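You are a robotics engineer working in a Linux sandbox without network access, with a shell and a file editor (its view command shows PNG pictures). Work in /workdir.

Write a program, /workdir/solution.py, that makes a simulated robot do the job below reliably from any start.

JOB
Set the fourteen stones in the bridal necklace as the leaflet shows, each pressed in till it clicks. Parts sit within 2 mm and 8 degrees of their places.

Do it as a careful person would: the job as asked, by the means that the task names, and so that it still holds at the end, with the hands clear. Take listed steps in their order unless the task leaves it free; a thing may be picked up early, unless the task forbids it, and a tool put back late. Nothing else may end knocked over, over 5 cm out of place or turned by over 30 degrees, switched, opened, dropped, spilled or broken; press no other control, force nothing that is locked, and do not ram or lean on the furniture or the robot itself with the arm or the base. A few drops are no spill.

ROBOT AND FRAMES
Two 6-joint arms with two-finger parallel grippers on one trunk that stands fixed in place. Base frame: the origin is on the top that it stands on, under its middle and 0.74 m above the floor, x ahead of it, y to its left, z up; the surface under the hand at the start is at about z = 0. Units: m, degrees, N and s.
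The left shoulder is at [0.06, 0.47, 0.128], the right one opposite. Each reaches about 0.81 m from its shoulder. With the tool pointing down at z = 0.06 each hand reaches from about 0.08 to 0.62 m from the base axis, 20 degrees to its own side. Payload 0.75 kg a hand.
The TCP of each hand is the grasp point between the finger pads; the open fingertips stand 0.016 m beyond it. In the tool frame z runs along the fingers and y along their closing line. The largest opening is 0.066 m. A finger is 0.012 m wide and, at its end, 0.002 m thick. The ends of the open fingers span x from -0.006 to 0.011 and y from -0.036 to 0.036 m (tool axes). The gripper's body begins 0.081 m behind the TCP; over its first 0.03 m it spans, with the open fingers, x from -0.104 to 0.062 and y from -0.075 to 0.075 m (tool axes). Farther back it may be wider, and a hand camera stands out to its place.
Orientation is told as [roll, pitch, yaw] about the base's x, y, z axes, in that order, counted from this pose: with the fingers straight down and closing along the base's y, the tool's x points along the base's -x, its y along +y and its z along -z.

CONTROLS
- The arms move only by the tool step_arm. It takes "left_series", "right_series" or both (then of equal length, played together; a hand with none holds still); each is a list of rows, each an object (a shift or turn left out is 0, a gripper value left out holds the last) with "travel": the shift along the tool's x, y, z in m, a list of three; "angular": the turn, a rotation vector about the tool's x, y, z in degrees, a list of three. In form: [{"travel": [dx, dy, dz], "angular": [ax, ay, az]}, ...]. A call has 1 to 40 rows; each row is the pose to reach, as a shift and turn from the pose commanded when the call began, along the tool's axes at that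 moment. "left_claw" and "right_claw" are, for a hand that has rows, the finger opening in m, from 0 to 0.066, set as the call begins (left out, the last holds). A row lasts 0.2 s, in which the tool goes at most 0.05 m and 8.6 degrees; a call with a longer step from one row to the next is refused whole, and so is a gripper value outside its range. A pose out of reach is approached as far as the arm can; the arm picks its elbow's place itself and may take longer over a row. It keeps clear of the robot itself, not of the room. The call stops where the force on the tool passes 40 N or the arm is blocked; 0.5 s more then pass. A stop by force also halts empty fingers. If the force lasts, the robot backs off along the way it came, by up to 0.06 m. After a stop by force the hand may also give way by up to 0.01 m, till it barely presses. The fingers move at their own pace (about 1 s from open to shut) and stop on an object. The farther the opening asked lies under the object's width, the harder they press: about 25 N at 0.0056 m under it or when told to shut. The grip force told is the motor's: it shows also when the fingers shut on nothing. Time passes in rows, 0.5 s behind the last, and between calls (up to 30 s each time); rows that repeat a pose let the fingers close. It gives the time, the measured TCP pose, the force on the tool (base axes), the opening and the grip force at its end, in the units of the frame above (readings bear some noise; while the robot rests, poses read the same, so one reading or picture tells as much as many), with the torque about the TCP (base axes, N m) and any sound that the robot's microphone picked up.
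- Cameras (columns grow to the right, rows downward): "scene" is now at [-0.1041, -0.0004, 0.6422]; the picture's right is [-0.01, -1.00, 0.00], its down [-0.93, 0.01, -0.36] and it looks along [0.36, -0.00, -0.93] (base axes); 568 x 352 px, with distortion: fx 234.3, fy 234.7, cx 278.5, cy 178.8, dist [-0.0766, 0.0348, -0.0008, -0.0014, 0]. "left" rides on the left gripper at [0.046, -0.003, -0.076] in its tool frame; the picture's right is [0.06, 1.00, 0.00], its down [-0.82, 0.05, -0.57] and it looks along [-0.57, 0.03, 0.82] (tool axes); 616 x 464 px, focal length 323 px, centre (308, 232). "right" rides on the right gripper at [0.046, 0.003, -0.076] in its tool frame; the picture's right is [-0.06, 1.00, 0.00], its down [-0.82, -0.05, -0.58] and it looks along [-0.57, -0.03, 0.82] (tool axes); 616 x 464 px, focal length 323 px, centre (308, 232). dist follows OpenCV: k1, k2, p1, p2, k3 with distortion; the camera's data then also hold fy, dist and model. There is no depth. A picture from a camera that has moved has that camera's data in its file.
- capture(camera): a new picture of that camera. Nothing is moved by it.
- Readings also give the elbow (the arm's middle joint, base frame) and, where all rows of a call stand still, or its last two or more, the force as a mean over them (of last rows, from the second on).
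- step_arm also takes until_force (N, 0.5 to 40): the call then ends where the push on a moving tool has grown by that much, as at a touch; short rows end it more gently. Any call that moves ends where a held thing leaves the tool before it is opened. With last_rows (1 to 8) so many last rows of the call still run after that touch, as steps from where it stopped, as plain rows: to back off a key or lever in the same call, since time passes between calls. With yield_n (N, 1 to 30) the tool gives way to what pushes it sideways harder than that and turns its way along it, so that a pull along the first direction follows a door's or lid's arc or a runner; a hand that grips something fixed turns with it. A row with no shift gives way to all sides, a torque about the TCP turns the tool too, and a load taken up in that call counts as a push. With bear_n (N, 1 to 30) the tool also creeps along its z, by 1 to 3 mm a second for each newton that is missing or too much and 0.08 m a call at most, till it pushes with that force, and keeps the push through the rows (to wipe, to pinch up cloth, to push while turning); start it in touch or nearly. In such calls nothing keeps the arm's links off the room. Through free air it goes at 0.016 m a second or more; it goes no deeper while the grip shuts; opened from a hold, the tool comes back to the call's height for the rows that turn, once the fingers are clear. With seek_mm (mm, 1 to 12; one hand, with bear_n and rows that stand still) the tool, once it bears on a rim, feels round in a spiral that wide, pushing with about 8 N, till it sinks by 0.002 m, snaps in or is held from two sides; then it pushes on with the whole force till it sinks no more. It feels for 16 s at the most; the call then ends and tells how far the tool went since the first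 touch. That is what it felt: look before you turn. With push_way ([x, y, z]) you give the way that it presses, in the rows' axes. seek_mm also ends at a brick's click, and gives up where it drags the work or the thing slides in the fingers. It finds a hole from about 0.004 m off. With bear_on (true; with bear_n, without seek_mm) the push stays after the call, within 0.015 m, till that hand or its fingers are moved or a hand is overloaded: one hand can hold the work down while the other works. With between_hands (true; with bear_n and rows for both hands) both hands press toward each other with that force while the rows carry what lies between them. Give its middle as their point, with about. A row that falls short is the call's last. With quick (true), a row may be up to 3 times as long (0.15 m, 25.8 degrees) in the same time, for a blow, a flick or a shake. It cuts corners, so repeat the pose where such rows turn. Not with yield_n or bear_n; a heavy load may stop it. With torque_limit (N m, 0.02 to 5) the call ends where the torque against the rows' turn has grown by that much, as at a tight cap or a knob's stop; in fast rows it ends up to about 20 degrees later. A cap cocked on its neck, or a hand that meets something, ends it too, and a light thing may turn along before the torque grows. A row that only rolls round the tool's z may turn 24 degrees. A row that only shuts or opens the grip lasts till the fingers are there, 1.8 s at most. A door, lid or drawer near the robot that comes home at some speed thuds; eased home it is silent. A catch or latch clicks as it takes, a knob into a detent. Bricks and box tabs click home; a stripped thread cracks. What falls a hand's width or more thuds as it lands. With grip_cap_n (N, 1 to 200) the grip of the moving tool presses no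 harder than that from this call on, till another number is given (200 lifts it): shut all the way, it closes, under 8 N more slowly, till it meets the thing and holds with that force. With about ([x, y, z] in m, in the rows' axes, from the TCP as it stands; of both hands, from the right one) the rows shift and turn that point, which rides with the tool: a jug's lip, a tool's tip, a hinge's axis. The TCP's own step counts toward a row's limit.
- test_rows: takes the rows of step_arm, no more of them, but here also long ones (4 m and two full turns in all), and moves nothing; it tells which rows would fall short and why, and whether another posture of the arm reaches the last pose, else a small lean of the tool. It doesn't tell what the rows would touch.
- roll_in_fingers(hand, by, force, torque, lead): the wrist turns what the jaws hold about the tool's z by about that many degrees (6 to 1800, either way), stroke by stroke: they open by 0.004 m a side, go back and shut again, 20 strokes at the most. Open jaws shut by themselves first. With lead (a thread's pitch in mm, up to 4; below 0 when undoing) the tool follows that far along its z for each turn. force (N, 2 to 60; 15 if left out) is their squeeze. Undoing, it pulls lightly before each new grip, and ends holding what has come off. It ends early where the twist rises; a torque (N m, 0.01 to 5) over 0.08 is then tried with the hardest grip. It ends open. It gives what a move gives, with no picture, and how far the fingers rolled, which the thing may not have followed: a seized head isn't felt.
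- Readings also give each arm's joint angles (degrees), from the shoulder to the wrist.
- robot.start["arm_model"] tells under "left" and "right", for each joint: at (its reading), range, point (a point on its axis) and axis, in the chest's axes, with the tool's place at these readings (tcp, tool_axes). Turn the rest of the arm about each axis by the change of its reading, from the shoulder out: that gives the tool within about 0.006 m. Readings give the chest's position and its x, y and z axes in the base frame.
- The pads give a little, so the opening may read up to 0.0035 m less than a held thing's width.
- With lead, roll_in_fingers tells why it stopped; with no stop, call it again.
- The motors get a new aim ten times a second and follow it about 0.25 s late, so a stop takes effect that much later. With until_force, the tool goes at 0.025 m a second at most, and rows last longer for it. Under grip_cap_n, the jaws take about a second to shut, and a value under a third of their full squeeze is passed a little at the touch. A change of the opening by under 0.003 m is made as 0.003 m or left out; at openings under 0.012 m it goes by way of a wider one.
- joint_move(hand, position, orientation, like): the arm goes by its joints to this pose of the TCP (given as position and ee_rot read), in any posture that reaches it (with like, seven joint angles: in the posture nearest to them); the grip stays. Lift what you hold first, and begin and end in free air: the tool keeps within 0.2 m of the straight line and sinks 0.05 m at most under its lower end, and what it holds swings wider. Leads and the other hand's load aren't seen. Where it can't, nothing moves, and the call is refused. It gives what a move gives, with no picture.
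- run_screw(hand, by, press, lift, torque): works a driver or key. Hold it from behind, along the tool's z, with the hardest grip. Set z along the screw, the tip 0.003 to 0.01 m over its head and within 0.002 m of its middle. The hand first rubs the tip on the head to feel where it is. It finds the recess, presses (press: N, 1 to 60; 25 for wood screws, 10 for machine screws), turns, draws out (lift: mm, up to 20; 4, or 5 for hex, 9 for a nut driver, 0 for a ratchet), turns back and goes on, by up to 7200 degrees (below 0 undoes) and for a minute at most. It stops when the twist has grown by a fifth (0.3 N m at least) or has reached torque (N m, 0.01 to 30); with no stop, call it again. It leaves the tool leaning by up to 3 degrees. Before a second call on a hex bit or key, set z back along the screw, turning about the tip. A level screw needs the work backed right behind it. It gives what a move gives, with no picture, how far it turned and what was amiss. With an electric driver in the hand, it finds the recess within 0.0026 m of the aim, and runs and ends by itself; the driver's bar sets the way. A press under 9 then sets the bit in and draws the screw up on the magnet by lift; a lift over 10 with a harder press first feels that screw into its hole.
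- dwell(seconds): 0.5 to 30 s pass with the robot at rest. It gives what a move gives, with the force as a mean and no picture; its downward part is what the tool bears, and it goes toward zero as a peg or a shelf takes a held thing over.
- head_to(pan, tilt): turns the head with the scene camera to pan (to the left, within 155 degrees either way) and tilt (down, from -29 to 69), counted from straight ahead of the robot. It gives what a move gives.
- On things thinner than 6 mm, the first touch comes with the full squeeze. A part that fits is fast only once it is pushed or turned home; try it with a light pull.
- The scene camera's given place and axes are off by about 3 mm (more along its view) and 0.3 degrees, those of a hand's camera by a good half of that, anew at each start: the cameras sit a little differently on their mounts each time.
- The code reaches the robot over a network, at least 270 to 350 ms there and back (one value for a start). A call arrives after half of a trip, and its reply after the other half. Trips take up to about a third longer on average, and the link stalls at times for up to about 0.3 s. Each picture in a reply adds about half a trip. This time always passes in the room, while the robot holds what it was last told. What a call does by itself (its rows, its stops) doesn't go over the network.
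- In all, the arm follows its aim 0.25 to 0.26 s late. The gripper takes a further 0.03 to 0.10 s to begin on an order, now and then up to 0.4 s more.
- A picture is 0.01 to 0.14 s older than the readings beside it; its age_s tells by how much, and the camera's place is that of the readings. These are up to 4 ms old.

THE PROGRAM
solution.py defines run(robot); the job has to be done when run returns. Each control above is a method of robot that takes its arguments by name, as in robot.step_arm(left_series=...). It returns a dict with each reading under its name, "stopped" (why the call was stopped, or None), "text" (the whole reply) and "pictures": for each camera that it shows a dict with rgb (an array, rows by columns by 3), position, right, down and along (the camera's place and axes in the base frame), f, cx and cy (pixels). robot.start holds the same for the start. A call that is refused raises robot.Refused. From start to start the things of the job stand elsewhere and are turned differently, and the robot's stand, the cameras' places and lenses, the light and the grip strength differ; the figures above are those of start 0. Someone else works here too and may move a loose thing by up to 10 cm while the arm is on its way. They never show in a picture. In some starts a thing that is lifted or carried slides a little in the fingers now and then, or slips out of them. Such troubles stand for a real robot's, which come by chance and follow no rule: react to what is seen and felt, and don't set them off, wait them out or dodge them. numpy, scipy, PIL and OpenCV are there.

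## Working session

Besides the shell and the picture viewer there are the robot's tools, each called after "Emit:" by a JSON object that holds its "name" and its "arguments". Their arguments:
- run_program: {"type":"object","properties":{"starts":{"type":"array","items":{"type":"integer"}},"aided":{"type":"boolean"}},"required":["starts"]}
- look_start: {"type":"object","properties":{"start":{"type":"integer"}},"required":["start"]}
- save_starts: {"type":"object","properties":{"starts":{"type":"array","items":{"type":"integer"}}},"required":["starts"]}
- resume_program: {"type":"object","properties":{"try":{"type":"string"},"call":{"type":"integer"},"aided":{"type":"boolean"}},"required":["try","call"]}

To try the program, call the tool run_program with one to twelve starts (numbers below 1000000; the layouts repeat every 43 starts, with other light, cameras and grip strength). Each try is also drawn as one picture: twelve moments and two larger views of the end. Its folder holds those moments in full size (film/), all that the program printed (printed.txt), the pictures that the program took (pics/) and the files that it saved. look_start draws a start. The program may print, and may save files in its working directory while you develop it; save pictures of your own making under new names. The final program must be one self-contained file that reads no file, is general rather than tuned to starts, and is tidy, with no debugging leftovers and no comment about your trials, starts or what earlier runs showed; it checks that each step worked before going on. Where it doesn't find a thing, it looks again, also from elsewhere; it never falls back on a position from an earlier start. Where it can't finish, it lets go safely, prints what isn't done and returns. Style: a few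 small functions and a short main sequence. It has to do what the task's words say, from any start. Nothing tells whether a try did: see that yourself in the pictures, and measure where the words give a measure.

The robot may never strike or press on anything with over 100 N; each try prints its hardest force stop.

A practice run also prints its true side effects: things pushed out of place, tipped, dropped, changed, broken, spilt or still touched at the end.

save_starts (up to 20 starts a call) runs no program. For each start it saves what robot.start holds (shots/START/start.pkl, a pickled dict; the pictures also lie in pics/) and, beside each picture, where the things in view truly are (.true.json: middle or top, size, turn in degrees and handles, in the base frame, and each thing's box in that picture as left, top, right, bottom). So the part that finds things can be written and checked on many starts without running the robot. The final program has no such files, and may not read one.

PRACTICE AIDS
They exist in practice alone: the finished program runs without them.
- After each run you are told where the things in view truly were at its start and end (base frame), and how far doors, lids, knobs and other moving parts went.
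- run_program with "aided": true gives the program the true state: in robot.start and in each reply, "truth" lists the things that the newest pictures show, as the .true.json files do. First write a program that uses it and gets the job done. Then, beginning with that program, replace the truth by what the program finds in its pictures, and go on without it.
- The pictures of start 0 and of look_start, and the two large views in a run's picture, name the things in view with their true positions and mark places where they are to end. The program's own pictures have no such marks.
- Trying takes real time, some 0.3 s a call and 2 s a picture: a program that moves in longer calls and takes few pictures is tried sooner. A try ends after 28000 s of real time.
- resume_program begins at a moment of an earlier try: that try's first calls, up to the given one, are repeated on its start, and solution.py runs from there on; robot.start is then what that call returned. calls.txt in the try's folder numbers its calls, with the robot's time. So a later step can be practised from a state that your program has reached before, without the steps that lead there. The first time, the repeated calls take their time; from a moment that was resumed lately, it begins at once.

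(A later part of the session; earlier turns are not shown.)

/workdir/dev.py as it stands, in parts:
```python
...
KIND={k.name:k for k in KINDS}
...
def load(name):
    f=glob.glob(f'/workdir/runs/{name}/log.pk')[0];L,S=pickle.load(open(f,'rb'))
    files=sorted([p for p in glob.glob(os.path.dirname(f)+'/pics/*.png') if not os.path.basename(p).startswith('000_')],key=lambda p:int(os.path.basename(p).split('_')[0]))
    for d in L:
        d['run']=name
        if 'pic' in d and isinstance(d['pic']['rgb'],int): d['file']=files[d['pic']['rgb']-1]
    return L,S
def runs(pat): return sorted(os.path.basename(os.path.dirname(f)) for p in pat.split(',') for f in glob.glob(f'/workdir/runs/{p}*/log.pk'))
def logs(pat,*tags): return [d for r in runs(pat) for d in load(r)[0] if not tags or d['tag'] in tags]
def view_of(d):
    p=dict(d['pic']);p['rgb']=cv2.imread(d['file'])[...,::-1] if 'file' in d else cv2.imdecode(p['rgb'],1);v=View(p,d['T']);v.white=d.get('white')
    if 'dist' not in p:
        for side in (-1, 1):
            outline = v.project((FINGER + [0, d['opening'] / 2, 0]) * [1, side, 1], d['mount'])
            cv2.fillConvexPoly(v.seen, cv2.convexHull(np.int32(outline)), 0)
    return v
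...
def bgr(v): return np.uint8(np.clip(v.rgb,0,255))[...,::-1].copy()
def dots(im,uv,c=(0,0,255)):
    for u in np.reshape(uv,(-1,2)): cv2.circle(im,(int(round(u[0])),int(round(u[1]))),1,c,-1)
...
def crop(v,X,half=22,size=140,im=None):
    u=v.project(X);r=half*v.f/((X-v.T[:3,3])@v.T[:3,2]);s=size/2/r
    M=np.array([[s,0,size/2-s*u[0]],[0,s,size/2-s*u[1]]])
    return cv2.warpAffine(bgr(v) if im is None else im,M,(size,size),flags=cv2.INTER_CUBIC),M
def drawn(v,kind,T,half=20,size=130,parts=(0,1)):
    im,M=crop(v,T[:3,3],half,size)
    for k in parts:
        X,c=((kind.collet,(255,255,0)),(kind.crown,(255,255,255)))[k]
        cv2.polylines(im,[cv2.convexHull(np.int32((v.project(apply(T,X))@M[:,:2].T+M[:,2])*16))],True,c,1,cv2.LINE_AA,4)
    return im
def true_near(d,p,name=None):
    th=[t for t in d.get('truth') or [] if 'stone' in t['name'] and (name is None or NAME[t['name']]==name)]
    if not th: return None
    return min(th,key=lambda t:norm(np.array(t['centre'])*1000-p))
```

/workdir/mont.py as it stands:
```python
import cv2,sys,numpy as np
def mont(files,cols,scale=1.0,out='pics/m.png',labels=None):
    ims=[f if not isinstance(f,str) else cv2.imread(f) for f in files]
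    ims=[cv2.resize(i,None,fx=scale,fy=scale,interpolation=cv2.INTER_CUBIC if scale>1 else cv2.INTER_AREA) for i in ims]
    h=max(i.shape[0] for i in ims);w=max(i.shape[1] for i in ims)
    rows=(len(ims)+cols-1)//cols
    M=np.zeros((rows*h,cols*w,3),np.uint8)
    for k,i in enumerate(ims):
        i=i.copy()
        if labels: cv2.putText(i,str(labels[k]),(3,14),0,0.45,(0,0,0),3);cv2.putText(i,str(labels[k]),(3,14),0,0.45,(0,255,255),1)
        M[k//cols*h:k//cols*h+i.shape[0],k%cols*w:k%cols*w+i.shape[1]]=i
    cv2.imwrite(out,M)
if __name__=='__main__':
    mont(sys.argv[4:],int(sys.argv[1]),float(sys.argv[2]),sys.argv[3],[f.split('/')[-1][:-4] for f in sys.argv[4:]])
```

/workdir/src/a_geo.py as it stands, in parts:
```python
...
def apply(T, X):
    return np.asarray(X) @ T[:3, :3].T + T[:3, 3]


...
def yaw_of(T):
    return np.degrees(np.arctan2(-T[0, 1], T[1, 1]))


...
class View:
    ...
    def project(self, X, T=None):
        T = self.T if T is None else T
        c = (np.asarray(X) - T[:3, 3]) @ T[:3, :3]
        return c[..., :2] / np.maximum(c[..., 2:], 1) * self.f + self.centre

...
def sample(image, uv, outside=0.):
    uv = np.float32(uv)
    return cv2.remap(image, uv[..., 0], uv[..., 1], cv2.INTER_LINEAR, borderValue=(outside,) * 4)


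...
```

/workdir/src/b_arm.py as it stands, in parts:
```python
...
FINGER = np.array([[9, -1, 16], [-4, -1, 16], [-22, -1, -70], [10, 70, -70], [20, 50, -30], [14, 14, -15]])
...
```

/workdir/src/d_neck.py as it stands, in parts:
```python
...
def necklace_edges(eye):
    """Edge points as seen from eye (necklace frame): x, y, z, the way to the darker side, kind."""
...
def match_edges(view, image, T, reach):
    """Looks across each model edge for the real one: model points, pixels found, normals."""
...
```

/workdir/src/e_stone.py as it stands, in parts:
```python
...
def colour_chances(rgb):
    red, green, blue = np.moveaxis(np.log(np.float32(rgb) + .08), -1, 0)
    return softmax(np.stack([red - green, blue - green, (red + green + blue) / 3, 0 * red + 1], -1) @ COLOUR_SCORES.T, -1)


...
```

View /workdir/pics/m.png

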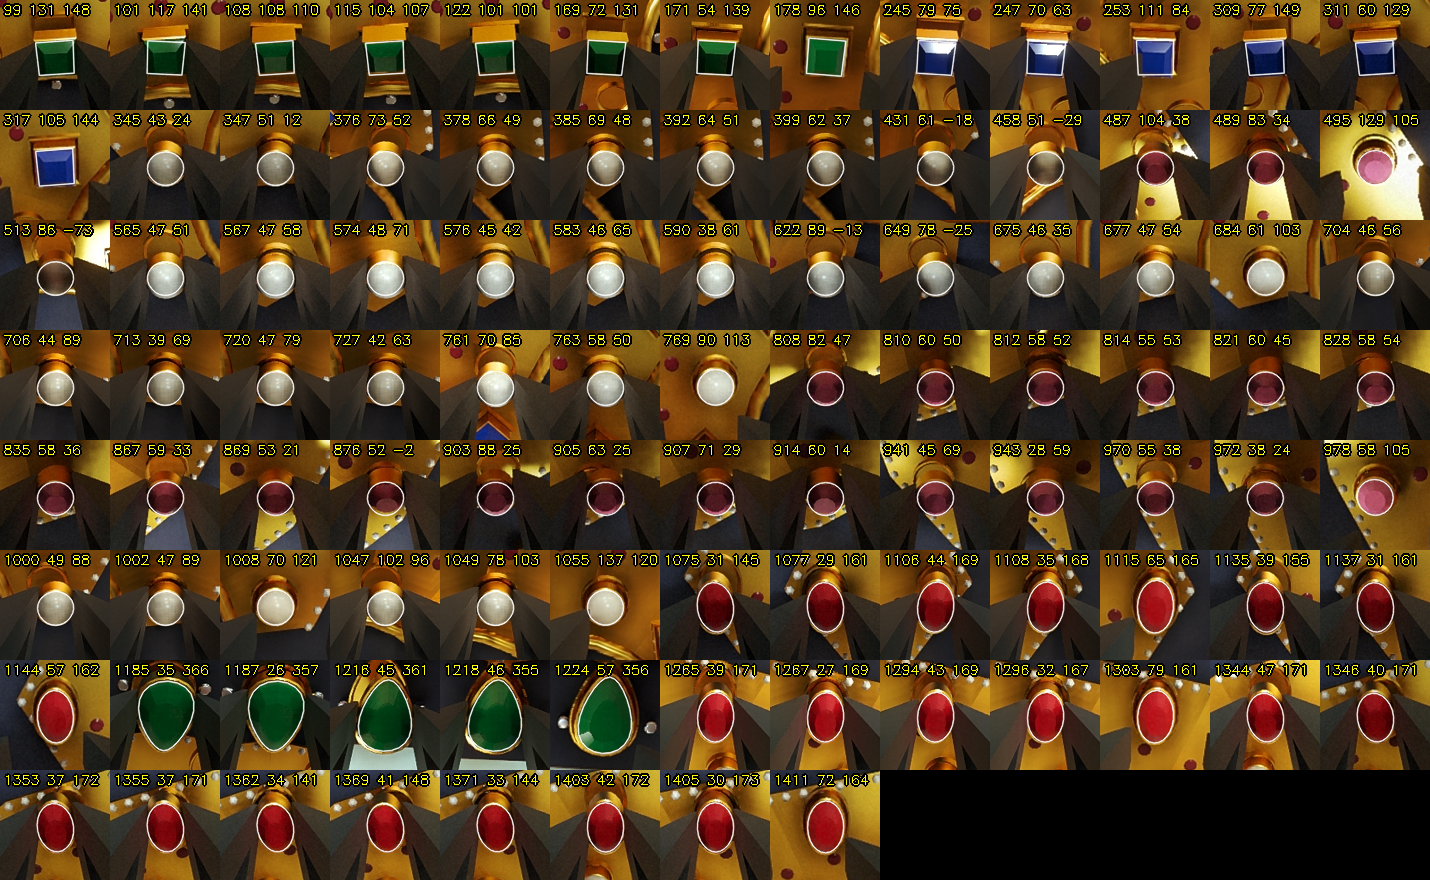

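```bash
cd /workdir && cat > s2.py <<'E'
from dev import *
L=logs(sys.argv[1],'sight','cal');ims=[];lab=[]
want=[int(a) for a in sys.argv[2].split(',')]
for d in L:
    if d['n'] in want or -1 in want and d['tag']=='cal' and d['count']<60:
        v=view_of(d);im=bgr(v);T=inv(d['seen'])@v.T
        image = cv2.GaussianBlur(v.rgb, (0, 0), .6);image[v.seen == 0] = np.nan
        im[v.seen==0]//=2
        dots(im,v.project(necklace_edges(T[:3,3])[:,:3],T),(255,0,0))
        X,f,n=match_edges(v,image,T,2);dots(im,f,(0,255,0))
        ims.append(im[:340]);lab.append(f"{d['n']} {d['count']}")
mont(ims,2,1.15,labels=lab)
E
python s2.py 018 -1,943,1077,1187,1346
```

```text
(no output)
```

View /workdir/pics/m.png

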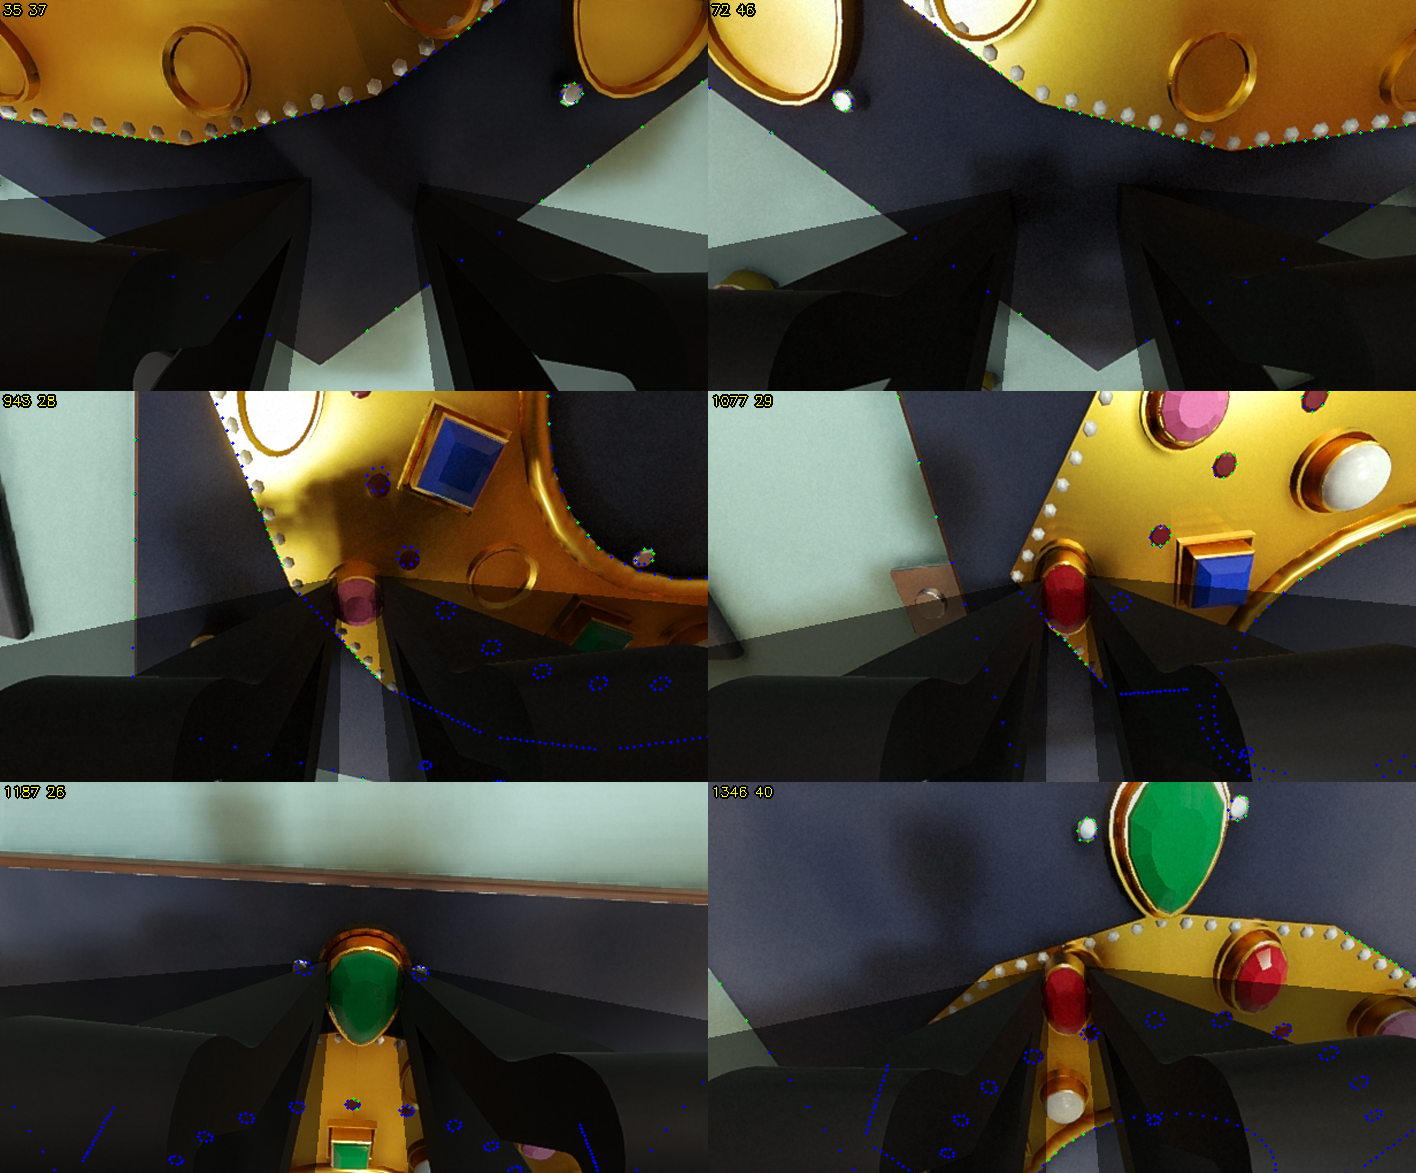

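```bash
cd /workdir && cat > s3.py <<'E'
from dev import *
def true_neck(L,S):
    for th in [S.get('truth')]+[d.get('truth') for d in L]:
        for t in th or []:
            if 'necklace' in t['name']: return np.array(t['centre'])*1000+[50,0,-15]
if __name__=='__main__':
  for r in runs(sys.argv[1]):
    L,S=load(r);N=true_neck(L,S);last=None
    for d in L:
        if d['tag']=='press': print(f" P{d['f']}:{d['force'][2]:.0f} z{(d['tool'][2,3]-z0):.1f}",end='')
        if d['tag']=='sight':
            p=apply(inv(d['seen']),d['T_stone'][:3,3])-d['seat'];t=true_near(d,N+d['seat']+p,d['kind']);z0=d['tool'][2,3]
            tp=np.array(t['centre'])*1000-N-d['seat']
            dn=apply(d['seen'],d['seat'])-apply(d['necklace'],d['seat'])
            print(f"\n{d['n']:4d} {d['side'][0]} {d['kind'][:7]:7s} yaw{yaw_of(d['tool']):5.0f} n{d['count']:3d} est {p.round(1)} true {tp.round()} tilt {t['tilt']:.0f} dN {dn.round(1)} held {d['held'][:3,3].round(1)}",end='')
E
python s3.py 018 | head -75
```

```text
  99 r green s yaw    0 n131 est [ 0.6  0.7 35.1] true [-1.  1. 37.] tilt 0 dN [-0.7  0.4 -0.3] held [ 2.8  0.  15.6]
 101 r green s yaw   -1 n117 est [-1.   0.3 22.3] true [-3.  0. 24.] tilt 0 dN [-0.6  0.8 -0.3] held [ 3.1 -0.3 15.5] P12:15 z-0.2 P19:17 z-1.5 P26:22 z-4.2 P33:26 z-4.5
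 108 r green s yaw    6 n108 est [ 0.2  0.1 22.5] true [-1. -1. 22.] tilt 17 dN [-0.3 -0.1 -0.4] held [ 3.3  1.7 11.6] P12:14 z-0.1 P19:20 z-0.3 P26:30 z-0.5 P33:30 z-0.6
 115 r green s yaw   -1 n104 est [-0.3  0.4 22.4] true [-2. -1. 22.] tilt 18 dN [-0.1 -0.2 -0.4] held [ 2.2  0.8 11.2] P12:14 z-0.1 P19:22 z-0.2 P26:24 z-0.3 P33:30 z-0.4
 122 r green s yaw   -1 n101 est [ 0.9  0.  22.6] true [ 0. -1. 22.] tilt 18 dN [-0.2 -0.4 -0.4] held [ 2.1  0.2 11.1] P12:14 z-0.1 P19:22 z-0.2 P26:25 z-0.3 P33:29 z-0.3
 169 l green s yaw  -90 n 72 est [ 0.3  0.8 36.8] true [ 1. -1. 36.] tilt 0 dN [ 0.9 -1.4 -0.1] held [ 3.6  0.  13.3]
 171 l green s yaw  -90 n 54 est [-0.  -0.1 22.2] true [ 1.  0. 21.] tilt 0 dN [0.5 0.4 0. ] held [ 4.2 -0.1 13.3] P12:16 z-0.1 P19:21 z-0.2
 178 l green s yaw  -90 n 96 est [-0.2 -0.3 20.3] true [ 1.  1. 20.] tilt 0 dN [ 1.1  0.2 -0.2] held [ 4.2 -0.1 13.3]
 245 l blue sq yaw   -0 n 79 est [ 0.2 -1.8 31.6] true [-0. -1. 31.] tilt 0 dN [ 1.   0.9 -0.1] held [ 1.7  0.  15.8]
 247 l blue sq yaw    0 n 70 est [-0.2  0.  22. ] true [ 1.  1. 21.] tilt 0 dN [ 0.7  0.9 -0.5] held [ 1.  -0.1 15.8] P12:16 z-1.0
 253 l blue sq yaw   -0 n111 est [ 0.5  0.1 20.7] true [ 1.  0. 22.] tilt 0 dN [ 0.8  1.1 -1.1] held [ 1.  -0.1 15.8]
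 309 r blue sq yaw   -0 n 77 est [-1.8 -2.6 38.1] true [-3. -1. 40.] tilt 1 dN [-0.4  1.2 -0.8] held [ 2.6  0.  14.8]
 311 r blue sq yaw   -1 n 60 est [ 1.5 -0.1 19.4] true [ 1.  2. 22.] tilt 1 dN [-0.5  1.3 -1. ] held [ 2.3 -0.3 14.7] P12:15 z-0.6
 317 r blue sq yaw   -1 n105 est [ 0.4  0.  20.2] true [-0.  1. 20.] tilt 0 dN [-0.3  0.7 -1.2] held [ 2.3 -0.3 14.7]
 345 r pearl   yaw   -5 n 43 est [ 2.5 -0.4 30.4] true [ 1.  0. 32.] tilt 0 dN [-1.   0.5 -1.2] held [ 1.1  0.  16.2]
 347 r pearl   yaw   -4 n 51 est [ 1.2 -0.2 20.3] true [-1. -1. 23.] tilt 0 dN [-1.8  0.1 -0.7] held [ 0.3  0.2 16.2]
 376 l pearl   yaw  -43 n 73 est [-1.2 -1.7 36. ] true [-1. -1. 37.] tilt 1 dN [ 0.8  0.3 -0.2] held [ 3.5 -0.  13.6]
 378 l pearl   yaw  -43 n 66 est [ 0.1 -0.4 21.5] true [ 0.  1. 22.] tilt 0 dN [ 0.9  1.2 -0.4] held [ 2.8  0.2 13.5] P12:14 z-0.0 P19:21 z0.0 P26:27 z0.0 P33:35 z0.0
 385 l pearl   yaw  -43 n 69 est [ 0.4 -0.1 21.6] true [ 1.  2. 22.] tilt 0 dN [ 0.7  1.1 -0.4] held [ 2.8  0.1 13.5] P12:15 z0.0 P19:20 z0.0 P26:26 z0.0 P33:36 z-0.1
 392 l pearl   yaw  -43 n 64 est [ 0.2 -0.  21.6] true [ 0.  2. 22.] tilt 0 dN [ 0.7  1.1 -0.6] held [ 2.5  0.  13.5] P12:14 z0.1 P19:21 z0.1 P26:25 z0.1 P33:32 z0.1
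 399 l pearl   yaw  -43 n 62 est [ 0.4 -0.5 21.5] true [ 1.  1. 22.] tilt 0 dN [ 0.7  1.3 -0.4] held [ 2.6  0.  13.4] P12:16 z0.2 P19:19 z0.2 P26:29 z0.2 P33:35 z0.2
 431 l pearl   yaw  -57 n 61 est [ 1.  -0.6 35.1] true [ 1.  1. 35.] tilt 0 dN [ 0.8  1.4 -0.1] held [ 2.4 -0.  15. ]
 458 l pearl   yaw -109 n 51 est [-0.6 -0.9 34.7] true [ 0.  1. 34.] tilt 0 dN [ 0.5  1.  -0.3] held [ 1.5  0.  15.7]
 487 r pink ro yaw   91 n104 est [-1.3 -1.7 36.1] true [-1. -2. 38.] tilt 0 dN [-0.5  1.4 -0.4] held [ 3.8 -0.  15. ]
 489 r pink ro yaw   91 n 83 est [ 0.3  1.4 20. ] true [ 1. -1. 21.] tilt 0 dN [-0.7 -0.2 -0.3] held [ 3.7 -0.  15. ] P12:16 z-1.0
 495 r pink ro yaw   91 n129 est [-0.   1.1 20.3] true [ 0. -1. 20.] tilt 0 dN [-0.3 -0.2 -0.6] held [ 3.7 -0.  15. ]
 513 r pearl   yaw   82 n 86 est [-0.5  3.3 34.6] true [ 0.  0. 37.] tilt 0 dN [-0.5 -0.7 -0.6] held [ 3.4 -0.  16.1]
 565 r pearl   yaw  -34 n 47 est [ 0.5  0.4 39.2] true [-1.  0. 43.] tilt 1 dN [-0.6 -0.6 -1.1] held [ 2.5 -0.  13.9]
 567 r pearl   yaw  -34 n 47 est [ 1.  -1.2 19.3] true [ 0. -1. 23.] tilt 1 dN [-0.8 -0.5 -0.5] held [ 2.  -0.1 13.9] P12:15 z-0.1 P19:20 z-0.2 P26:26 z-0.3 P33:34 z-0.4
 574 r pearl   yaw  -34 n 48 est [-1.1  1.  20.1] true [-2.  1. 24.] tilt 1 dN [-0.7 -0.3 -0.7] held [ 2.1 -0.1 13.8]
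 576 r pearl   yaw  -34 n 45 est [ 1.2 -0.5 19.6] true [ 1.  0. 23.] tilt 1 dN [-0.4 -0.  -0.6] held [ 2.  -0.1 13.8] P12:14 z-0.4 P19:25 z-0.5 P26:25 z-0.5 P33:31 z-0.6
 583 r pearl   yaw  -34 n 46 est [ 1.3 -0.9 20.1] true [ 0. -1. 23.] tilt 0 dN [-1.1 -0.  -1.1] held [ 2.2  0.2 13.3] P12:16 z-0.0 P19:20 z-0.1 P26:25 z-0.2 P33:34 z-0.3
 590 r pearl   yaw  -34 n 38 est [ 1.3 -0.7 19.9] true [ 0.  0. 23.] tilt 0 dN [-1.7  0.8 -0.7] held [ 2.1 -0.1 13.4] P12:14 z-0.2 P19:22 z-0.3 P26:29 z-0.4 P33:32 z-0.5
 622 r pearl   yaw  -78 n 89 est [ 0.  -1.4 36.4] true [-1. -1. 40.] tilt 0 dN [-1.5  0.  -0.2] held [ 1.2 -0.  15. ]
 649 r pearl   yaw  -86 n 78 est [ 3.1  0.8 37.6] true [ 2.  1. 39.] tilt 1 dN [-1.6 -0.1 -0.5] held [ 3.3  0.  16.3]
 675 r pearl   yaw  -15 n 46 est [ 0.8  1.9 37.3] true [-1.  1. 39.] tilt 1 dN [-1.5 -0.4 -0.6] held [ 2.5  0.  15.5]
 677 r pearl   yaw  -15 n 47 est [ 0.5 -0.5 19.6] true [-1. -1. 22.] tilt 1 dN [-2.  -0.2 -0.8] held [ 2.9 -0.1 15.5] P12:14 z-0.4 P19:22 z-1.4
 684 r pearl   yaw  -15 n 61 est [ 0.   0.3 20.8] true [-1. -1. 20.] tilt 0 dN [-1.2 -1.5 -1.5] held [ 2.9 -0.1 15.5]
 704 l pearl   yaw    5 n 46 est [-1.   0.1 35.3] true [ 0. -1. 36.] tilt 0 dN [ 2.  -0.4 -0.1] held [ 2.5 -0.  13.2]
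 706 l pearl   yaw    4 n 44 est [ 0.2  0.4 22. ] true [ 1. -0. 22.] tilt 1 dN [ 2.  -0.4  0. ] held [ 2.4  0.2 13.1] P12:16 z-0.0 P19:23 z-0.1 P26:27 z-0.1 P33:30 z-0.1
 713 l pearl   yaw    4 n 39 est [ 0.7  0.3 21.9] true [ 1. -0. 22.] tilt 1 dN [ 1.4 -0.5  0.4] held [ 2.6  0.1 12.9] P12:14 z-0.1 P19:20 z-0.1 P26:26 z-0.2 P33:30 z-0.2
 720 l pearl   yaw    4 n 47 est [ 0.2  0.5 22.4] true [ 0.  1. 22.] tilt 1 dN [ 0.5  0.3 -0.3] held [ 2.7  0.1 12.7] P12:14 z0.0 P19:20 z0.0 P26:27 z0.0 P33:34 z0.0
 727 l pearl   yaw    5 n 42 est [ 0.3 -0.3 22.5] true [ 1. -1. 22.] tilt 1 dN [ 1.  -0.1 -0.5] held [ 2.9  0.6 12.6] P12:16 z-0.0 P19:22 z-0.0 P26:26 z-0.0 P33:32 z-0.0
 761 r pearl   yaw  -42 n 70 est [ 0.1 -0.2 34.4] true [-0.  1. 36.] tilt 1 dN [-0.1  1.2  0. ] held [ 3.9  0.  15.4]
 763 r pearl   yaw  -41 n 58 est [ 0.9 -0.1 20. ] true [ 1.  1. 22.] tilt 1 dN [ 0.   1.5 -0.3] held [ 4.6  0.  15.3] P12:14 z-1.5
 769 r pearl   yaw  -41 n 90 est [ 0.4 -0.1 20.3] true [ 1. -1. 20.] tilt 0 dN [-0.  -0.1 -0.5] held [ 4.6  0.  15.3]
 808 r pink ro yaw  130 n 82 est [-0.4  1.  35.9] true [ 1. -2. 40.] tilt 1 dN [ 0.1 -0.1  0.7] held [ 2.7 -0.  14.7]
 810 r pink ro yaw  130 n 60 est [ 2.  -2.  20.6] true [ 3. -4. 24.] tilt 1 dN [0.1 0.  0.5] held [ 1.6 -0.2 14.6]
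 812 r pink ro yaw  130 n 58 est [-1.6  2.9 20.3] true [ 0. -0. 24.] tilt 0 dN [0.1 0.4 0.9] held [ 1.6 -0.2 14.5]
 814 r pink ro yaw  130 n 55 est [-0.2 -1.1 20.9] true [ 1. -3. 24.] tilt 1 dN [0.3 0.1 0.3] held [ 1.4 -0.  14.5] P12:17 z-0.2 P19:21 z-0.5 P26:28 z-1.9 P33:33 z-2.0
 821 r pink ro yaw  130 n 60 est [ 1.4  0.4 21.2] true [ 3. -2. 24.] tilt 7 dN [-0.  -0.   0.4] held [ 2.4 -0.6 12.6] P12:12 z-0.3 P19:19 z-0.6 P26:26 z-0.7 P33:33 z-0.7
 828 r pink ro yaw  131 n 58 est [-1.7 -0.1 21.2] true [ 0. -3. 24.] tilt 8 dN [ 0.  -0.   0.6] held [ 0.7 -0.7 12.1] P12:17 z-0.2 P19:22 z-0.2 P26:26 z-0.2 P33:31 z-0.3
 835 r pink ro yaw  130 n 58 est [ 0.6  0.5 21.3] true [ 2. -2. 23.] tilt 7 dN [ 0.  -0.2  0.5] held [ 1.  -0.3 12. ] P12:15 z-0.0 P19:20 z-0.2 P26:29 z-0.2 P33:34 z-0.3
 867 r pink ro yaw   85 n 59 est [ 1.3  2.4 34. ] true [ 1.  1. 35.] tilt 0 dN [ 0.2 -0.4  0.5] held [ 2.  -0.  14.1]
 869 r pink ro yaw   85 n 53 est [ 0.2 -1.7 22.4] true [ 0. -4. 24.] tilt 1 dN [-0.  -0.1  0. ] held [ 2.1  0.2 14.1] P12:14 z-0.3 P19:18 z-1.6 P26:21 z-2.7 P33:29 z-2.8
 876 r pink ro yaw   85 n 52 est [ 0.1  1.3 22.2] true [-1. -1. 22.] tilt 18 dN [-0.1 -0.4  0.5] held [ 3.1 -0.3 11.7]
 903 r pink ro yaw  116 n 88 est [-0.2  3.5 32.8] true [ 1. -0. 36.] tilt 0 dN [-0.1  0.1  0.6] held [-0.8  0.  16.2]
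 905 r pink ro yaw  117 n 63 est [-4.  -0.5 20.9] true [-3. -4. 24.] tilt 0 dN [-0.3 -0.4  0.6] held [-1.6  0.  16.2]
 907 r pink ro yaw  116 n 71 est [-0.4 -1.  20.9] true [ 0. -4. 24.] tilt 0 dN [-0.2 -0.3  0.5] held [-1.8 -0.  16.2] P12:17 z-0.1 P19:21 z-0.3 P26:24 z-1.3 P33:29 z-4.0
 914 r pink ro yaw  117 n 60 est [ 0.9 -0.4 21.3] true [ 2. -3. 24.] tilt 11 dN [-0.3 -0.1  0.7] held [-1.3 -0.3 12.2]
 941 r pink ro yaw -158 n 45 est [ 1.4  0.2 33.6] true [ 4. -0. 38.] tilt 1 dN [-0.   0.4  0.6] held [ 3.2  0.  16.1]
 943 r pink ro yaw -158 n 28 est [-0.6 -1.9 20.2] true [ 3. -0. 24.] tilt 1 dN [1.2 1.5 0.3] held [ 3.   0.  16.1]
 970 r pink ro yaw -144 n 55 est [-0.8  0.5 33.3] true [ 1.  1. 35.] tilt 0 dN [0.8 0.9 1.7] held [ 2.9  0.  16.5]
 972 r pink ro yaw -144 n 38 est [-0.6 -0.6 20.3] true [ 2. -0. 22.] tilt 2 dN [1.4 1.  0.6] held [ 3.3 -0.1 16.5] P12:16 z-1.3
 978 r pink ro yaw -144 n 58 est [-1.4 -0.6 19.7] true [ 0. -1. 20.] tilt 0 dN [1.4 0.7 1. ] held [ 3.3 -0.1 16.5]
1000 l pearl   yaw   -8 n 49 est [ 0.7  3.  35.4] true [ 1.  2. 35.] tilt 1 dN [ 0.4 -0.4 -0.3] held [ 1.5  0.  15.7]
1002 l pearl   yaw   -7 n 47 est [ 0.7 -0.2 21.8] true [ 1. -1. 21.] tilt 1 dN [ 0.7 -0.2 -0.4] held [ 1.9  0.1 15.7] P12:15 z-0.9
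1008 l pearl   yaw   -7 n 70 est [ 0.1  0.1 20.6] true [ 0. -0. 20.] tilt 0 dN [ 0.1  0.7 -1. ] held [ 1.9  0.1 15.7]
1047 l pearl   yaw  -12 n102 est [ 0.7  1.4 36.1] true [ 1.  1. 36.] tilt 0 dN [ 0.6 -0.1 -0.2] held [ 2.2  0.  14.7]
1049 l pearl   yaw  -12 n 78 est [ 0.9 -0.1 21.6] true [ 1. -0. 21.] tilt 0 dN [ 0.5 -0.1 -0.5] held [ 2.4  0.1 14.7] P12:16 z-0.8
1055 l pearl   yaw  -12 n137 est [ 0.3 -0.  20.6] true [ 1.  1. 20.] tilt 0 dN [ 1.1  0.4 -1.1] held [ 2.4  0.1 14.7]
1075 r red ova yaw   -1 n 31 est [ 1.2 -2.  32.2] true [ 1. -1. 34.] tilt 0 dN [-0.9  1.  -0.5] held [ 2.9  0.  16.1]
1077 r red ova yaw   -4 n 29 est [ 1.3  0.3 19. ] true [-1.  1. 22.] tilt 0 dN [-2.4  0.4  0.5] held [ 3.7  0.  16. ]
1106 l red ova yaw   -0 n 44 est [-1.3 -1.1 33.2] true [-1. -1. 33.] tilt 0 dN [ 0.7  0.9 -0.2] held [ 3.4 -0.  16.2]
```

```bash
cd /workdir && cat > s4.py <<'E'
from dev import *
L=[d for d in logs('018','cal') if d['count']>150]
g=np.stack(np.meshgrid(np.arange(-135,135,.2),np.arange(-170,20,.2)),-1)[::-1,::-1]
acc=[]
for d in L:
    v=view_of(d);X=apply(d['seen'],np.dstack([g[...,1],g[...,0],16+0*g[...,0]]))
    im=np.float32(bgr(v));im[v.seen==0]=np.nan
    acc.append(sample(im,v.project(X),np.nan))
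m=np.nan_to_num(np.nanmedian(acc,0)).astype(np.uint8);cv2.imwrite('pics/a.png',m)
w=(m[...,0]>.62*m[...,2])&(m[...,2]>90)
n,lab,st,c=cv2.connectedComponentsWithStats(cv2.morphologyEx(np.uint8(w),cv2.MORPH_OPEN,np.ones((5,5))))
out=[]
for k in range(1,n):
    if 80<st[k,4]<700:
        y,x=g[lab==k].mean(0);out.append((np.degrees(np.arctan2(y,-x)),np.hypot(x,y),np.sqrt(st[k,4]*.04/np.pi)))
print(np.array(sorted(out)).T.round(1))
# finger silhouettes
ims=[]
for d in logs('018','tap','search'):
    if d['n'] in(0,) or len(ims)<4 and (d['tag']=='search')==(len(ims)<2) and d['side']==['left','right'][len(ims)%2]:
        v=view_of(d);im=bgr(v);im=np.uint8(255*(im/255)**.6)
        for s in(-1,1): dots(im,v.project((FINGER+[0,d['opening']/2,0])*[1,s,1],d['mount']),(0,0,255))
        c,_=cv2.findContours(1-v.seen,cv2.RETR_EXTERNAL,cv2.CHAIN_APPROX_SIMPLE);cv2.drawContours(im,c,-1,(0,255,255),1);ims.append(im);print(d['opening'])
mont(ims,2,1.1)
E
python s4.py 2>&1 | grep -v -i warn
```

```text
[[-83.4 -79.6 -76.3 -73.2 -65.8 -62.7 -59.5 -56.3 -53.2 -50.  -46.9 -43.8 -40.7 -37.5 -34.4 -31.2 -28.  -24.9 -21.9 -18.8 -15.7  -9.2  -6.5  -6.1  -3.    0.2   0.3   3.2   6.4   6.7   9.8  12.5
   28.2  31.4  34.2  37.7  40.9  44.   47.   50.1  53.2  56.5  59.6  62.8  65.8  71.9  73.5  76.5  79.7  83.5  87.7]
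 [ 87.7  92.3  97.3 102.4 120.2 119.6 118.3 117.8 117.8 118.2 118.9 120.  119.  118.4 117.9 117.9 118.2 119.  120.1 119.1 118.7 118.2 144.6 118.4 119.  119.8  48.5 119.  118.4 144.7 118.6 115.7
  118.4 118.2 118.  118.4 119.2 120.3 119.2 118.5 118.1 118.  118.5 119.6 120.1 107.7 102.8  97.6  92.6  88.   83.8]
 [  1.6   1.7   1.8   1.5   1.8   1.4   1.8   1.9   1.8   1.8   1.8   1.7   1.7   1.6   1.6   1.6   1.5   1.5   1.6   1.6   1.4   1.3   2.2   1.4   1.4   1.3   2.    1.5   1.5   2.3   2.3   1.4
    1.5   1.6   1.9   1.5   1.5   1.6   1.6   1.6   1.6   1.6   1.6   1.5   1.8   1.4   1.6   1.7   1.6   1.6   1.7]]
65.9
65.9
31.6
30.5
```

View /workdir/pics/a.png

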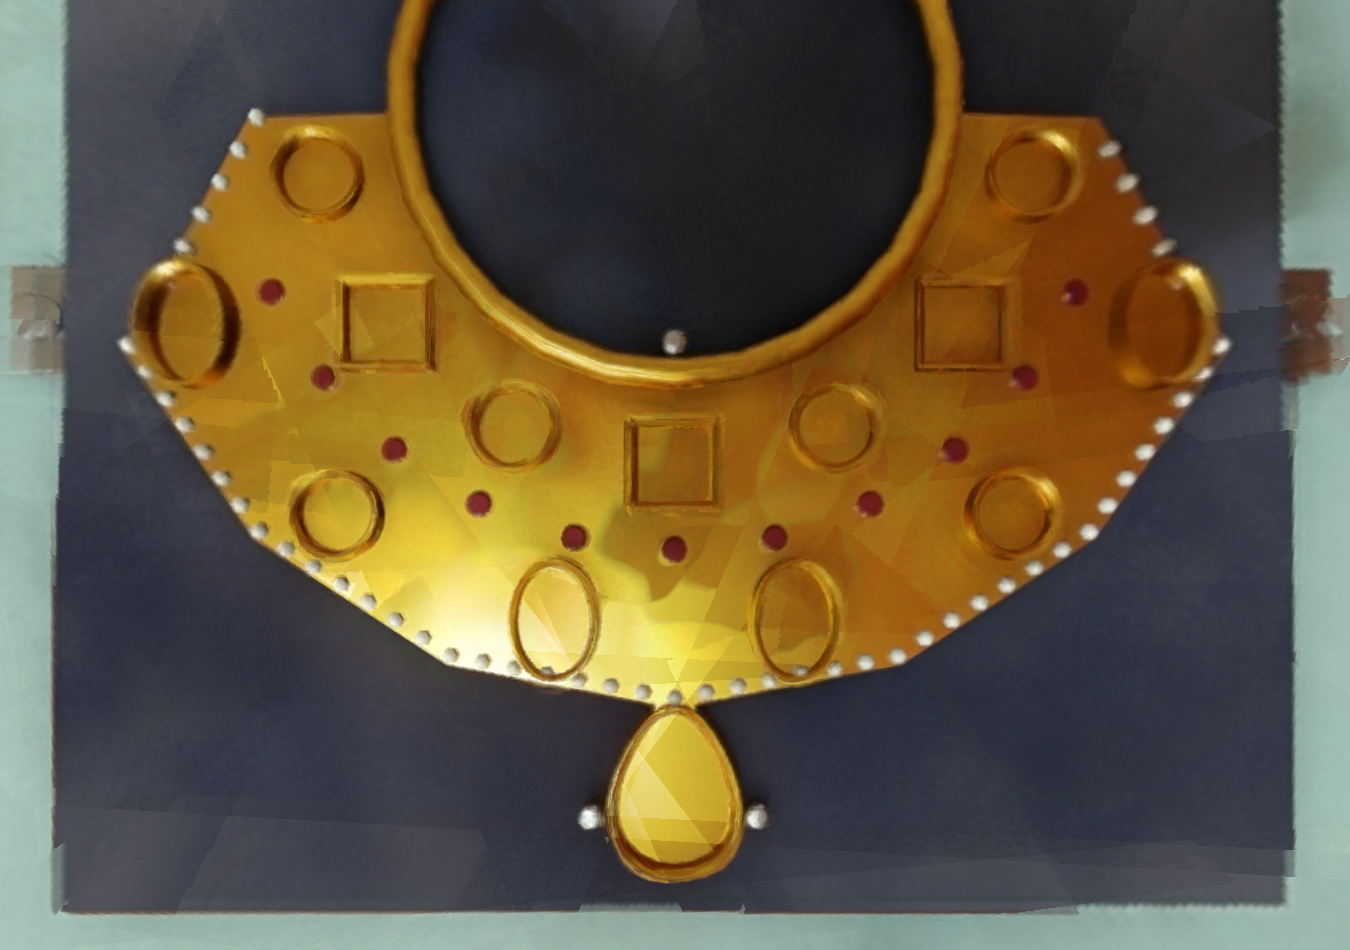

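View /workdir/pics/m.png

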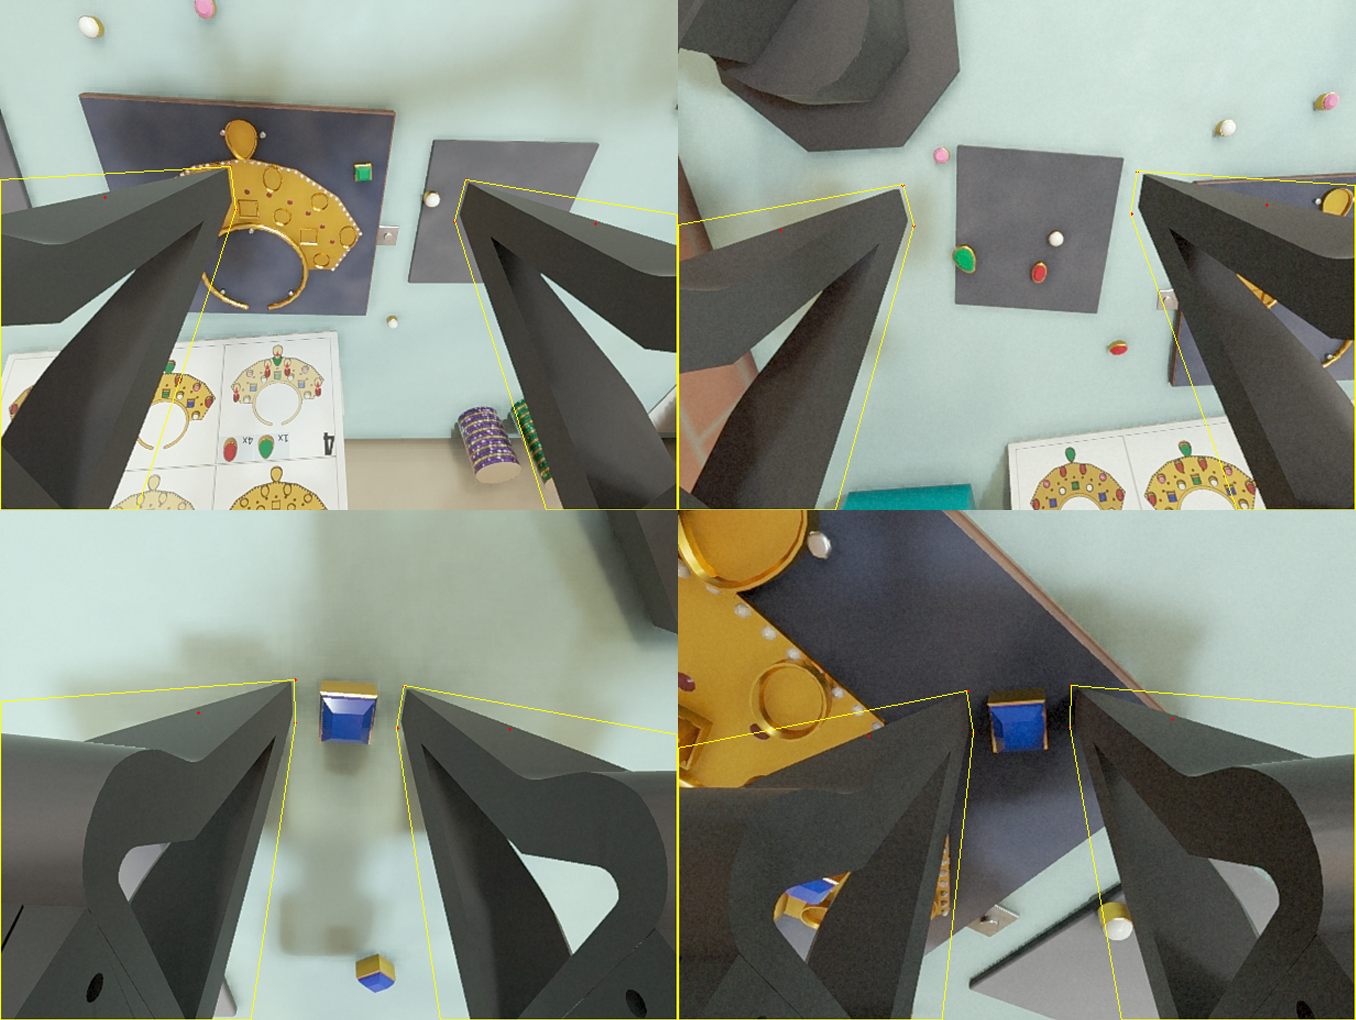

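```bash
cd /workdir && cat > s5.py <<'E'
from dev import *
PAL=np.array([[160,220,160],[30,30,30],[0,190,230],[0,0,220],[255,60,0],[0,170,0],[200,120,255],[255,255,255]],np.float32)
want=[int(a) for a in sys.argv[2].split(',')];ims=[]
for d in logs(sys.argv[1],'sight'):
    if d['n'] in want:
        v=view_of(d);k=KIND[d['kind']]
        a=drawn(v,k,d['T_stone'],13,230,[1]);c=np.uint8(colour_chances(v.rgb/v.white)@PAL)
        ims+=[np.uint8(255*(a/255)**.75),crop(v,d['T_stone'][:3,3],13,230,c)[0]];print(d['n'],v.white,v.rgb[tuple(np.int32(v.project(apply(d['T_stone'],[0,0,6]))[::-1]))])
mont(ims,6,1)
E
python s5.py 018 489,495,513,567,649,810,869,943,978,431,1049,247
```

```text
247 [167. 195. 185.] [25. 38. 99.]
431 [170.5 200.  189. ] [94. 77. 60.]
489 [167. 188. 176.] [102.  30.  35.]
495 [167. 188. 176.] [220. 134. 168.]
513 [167. 188. 176.] [85. 58. 40.]
567 [167. 188. 176.] [204. 209. 201.]
649 [167. 188. 176.] [143. 146. 134.]
810 [167. 188. 176.] [90. 29. 37.]
869 [167. 188. 176.] [68. 18. 22.]
943 [167. 188. 176.] [90. 33. 42.]
978 [167. 188. 176.] [184.  83. 103.]
1049 [170.5 200.  189. ] [182. 174. 148.]
```

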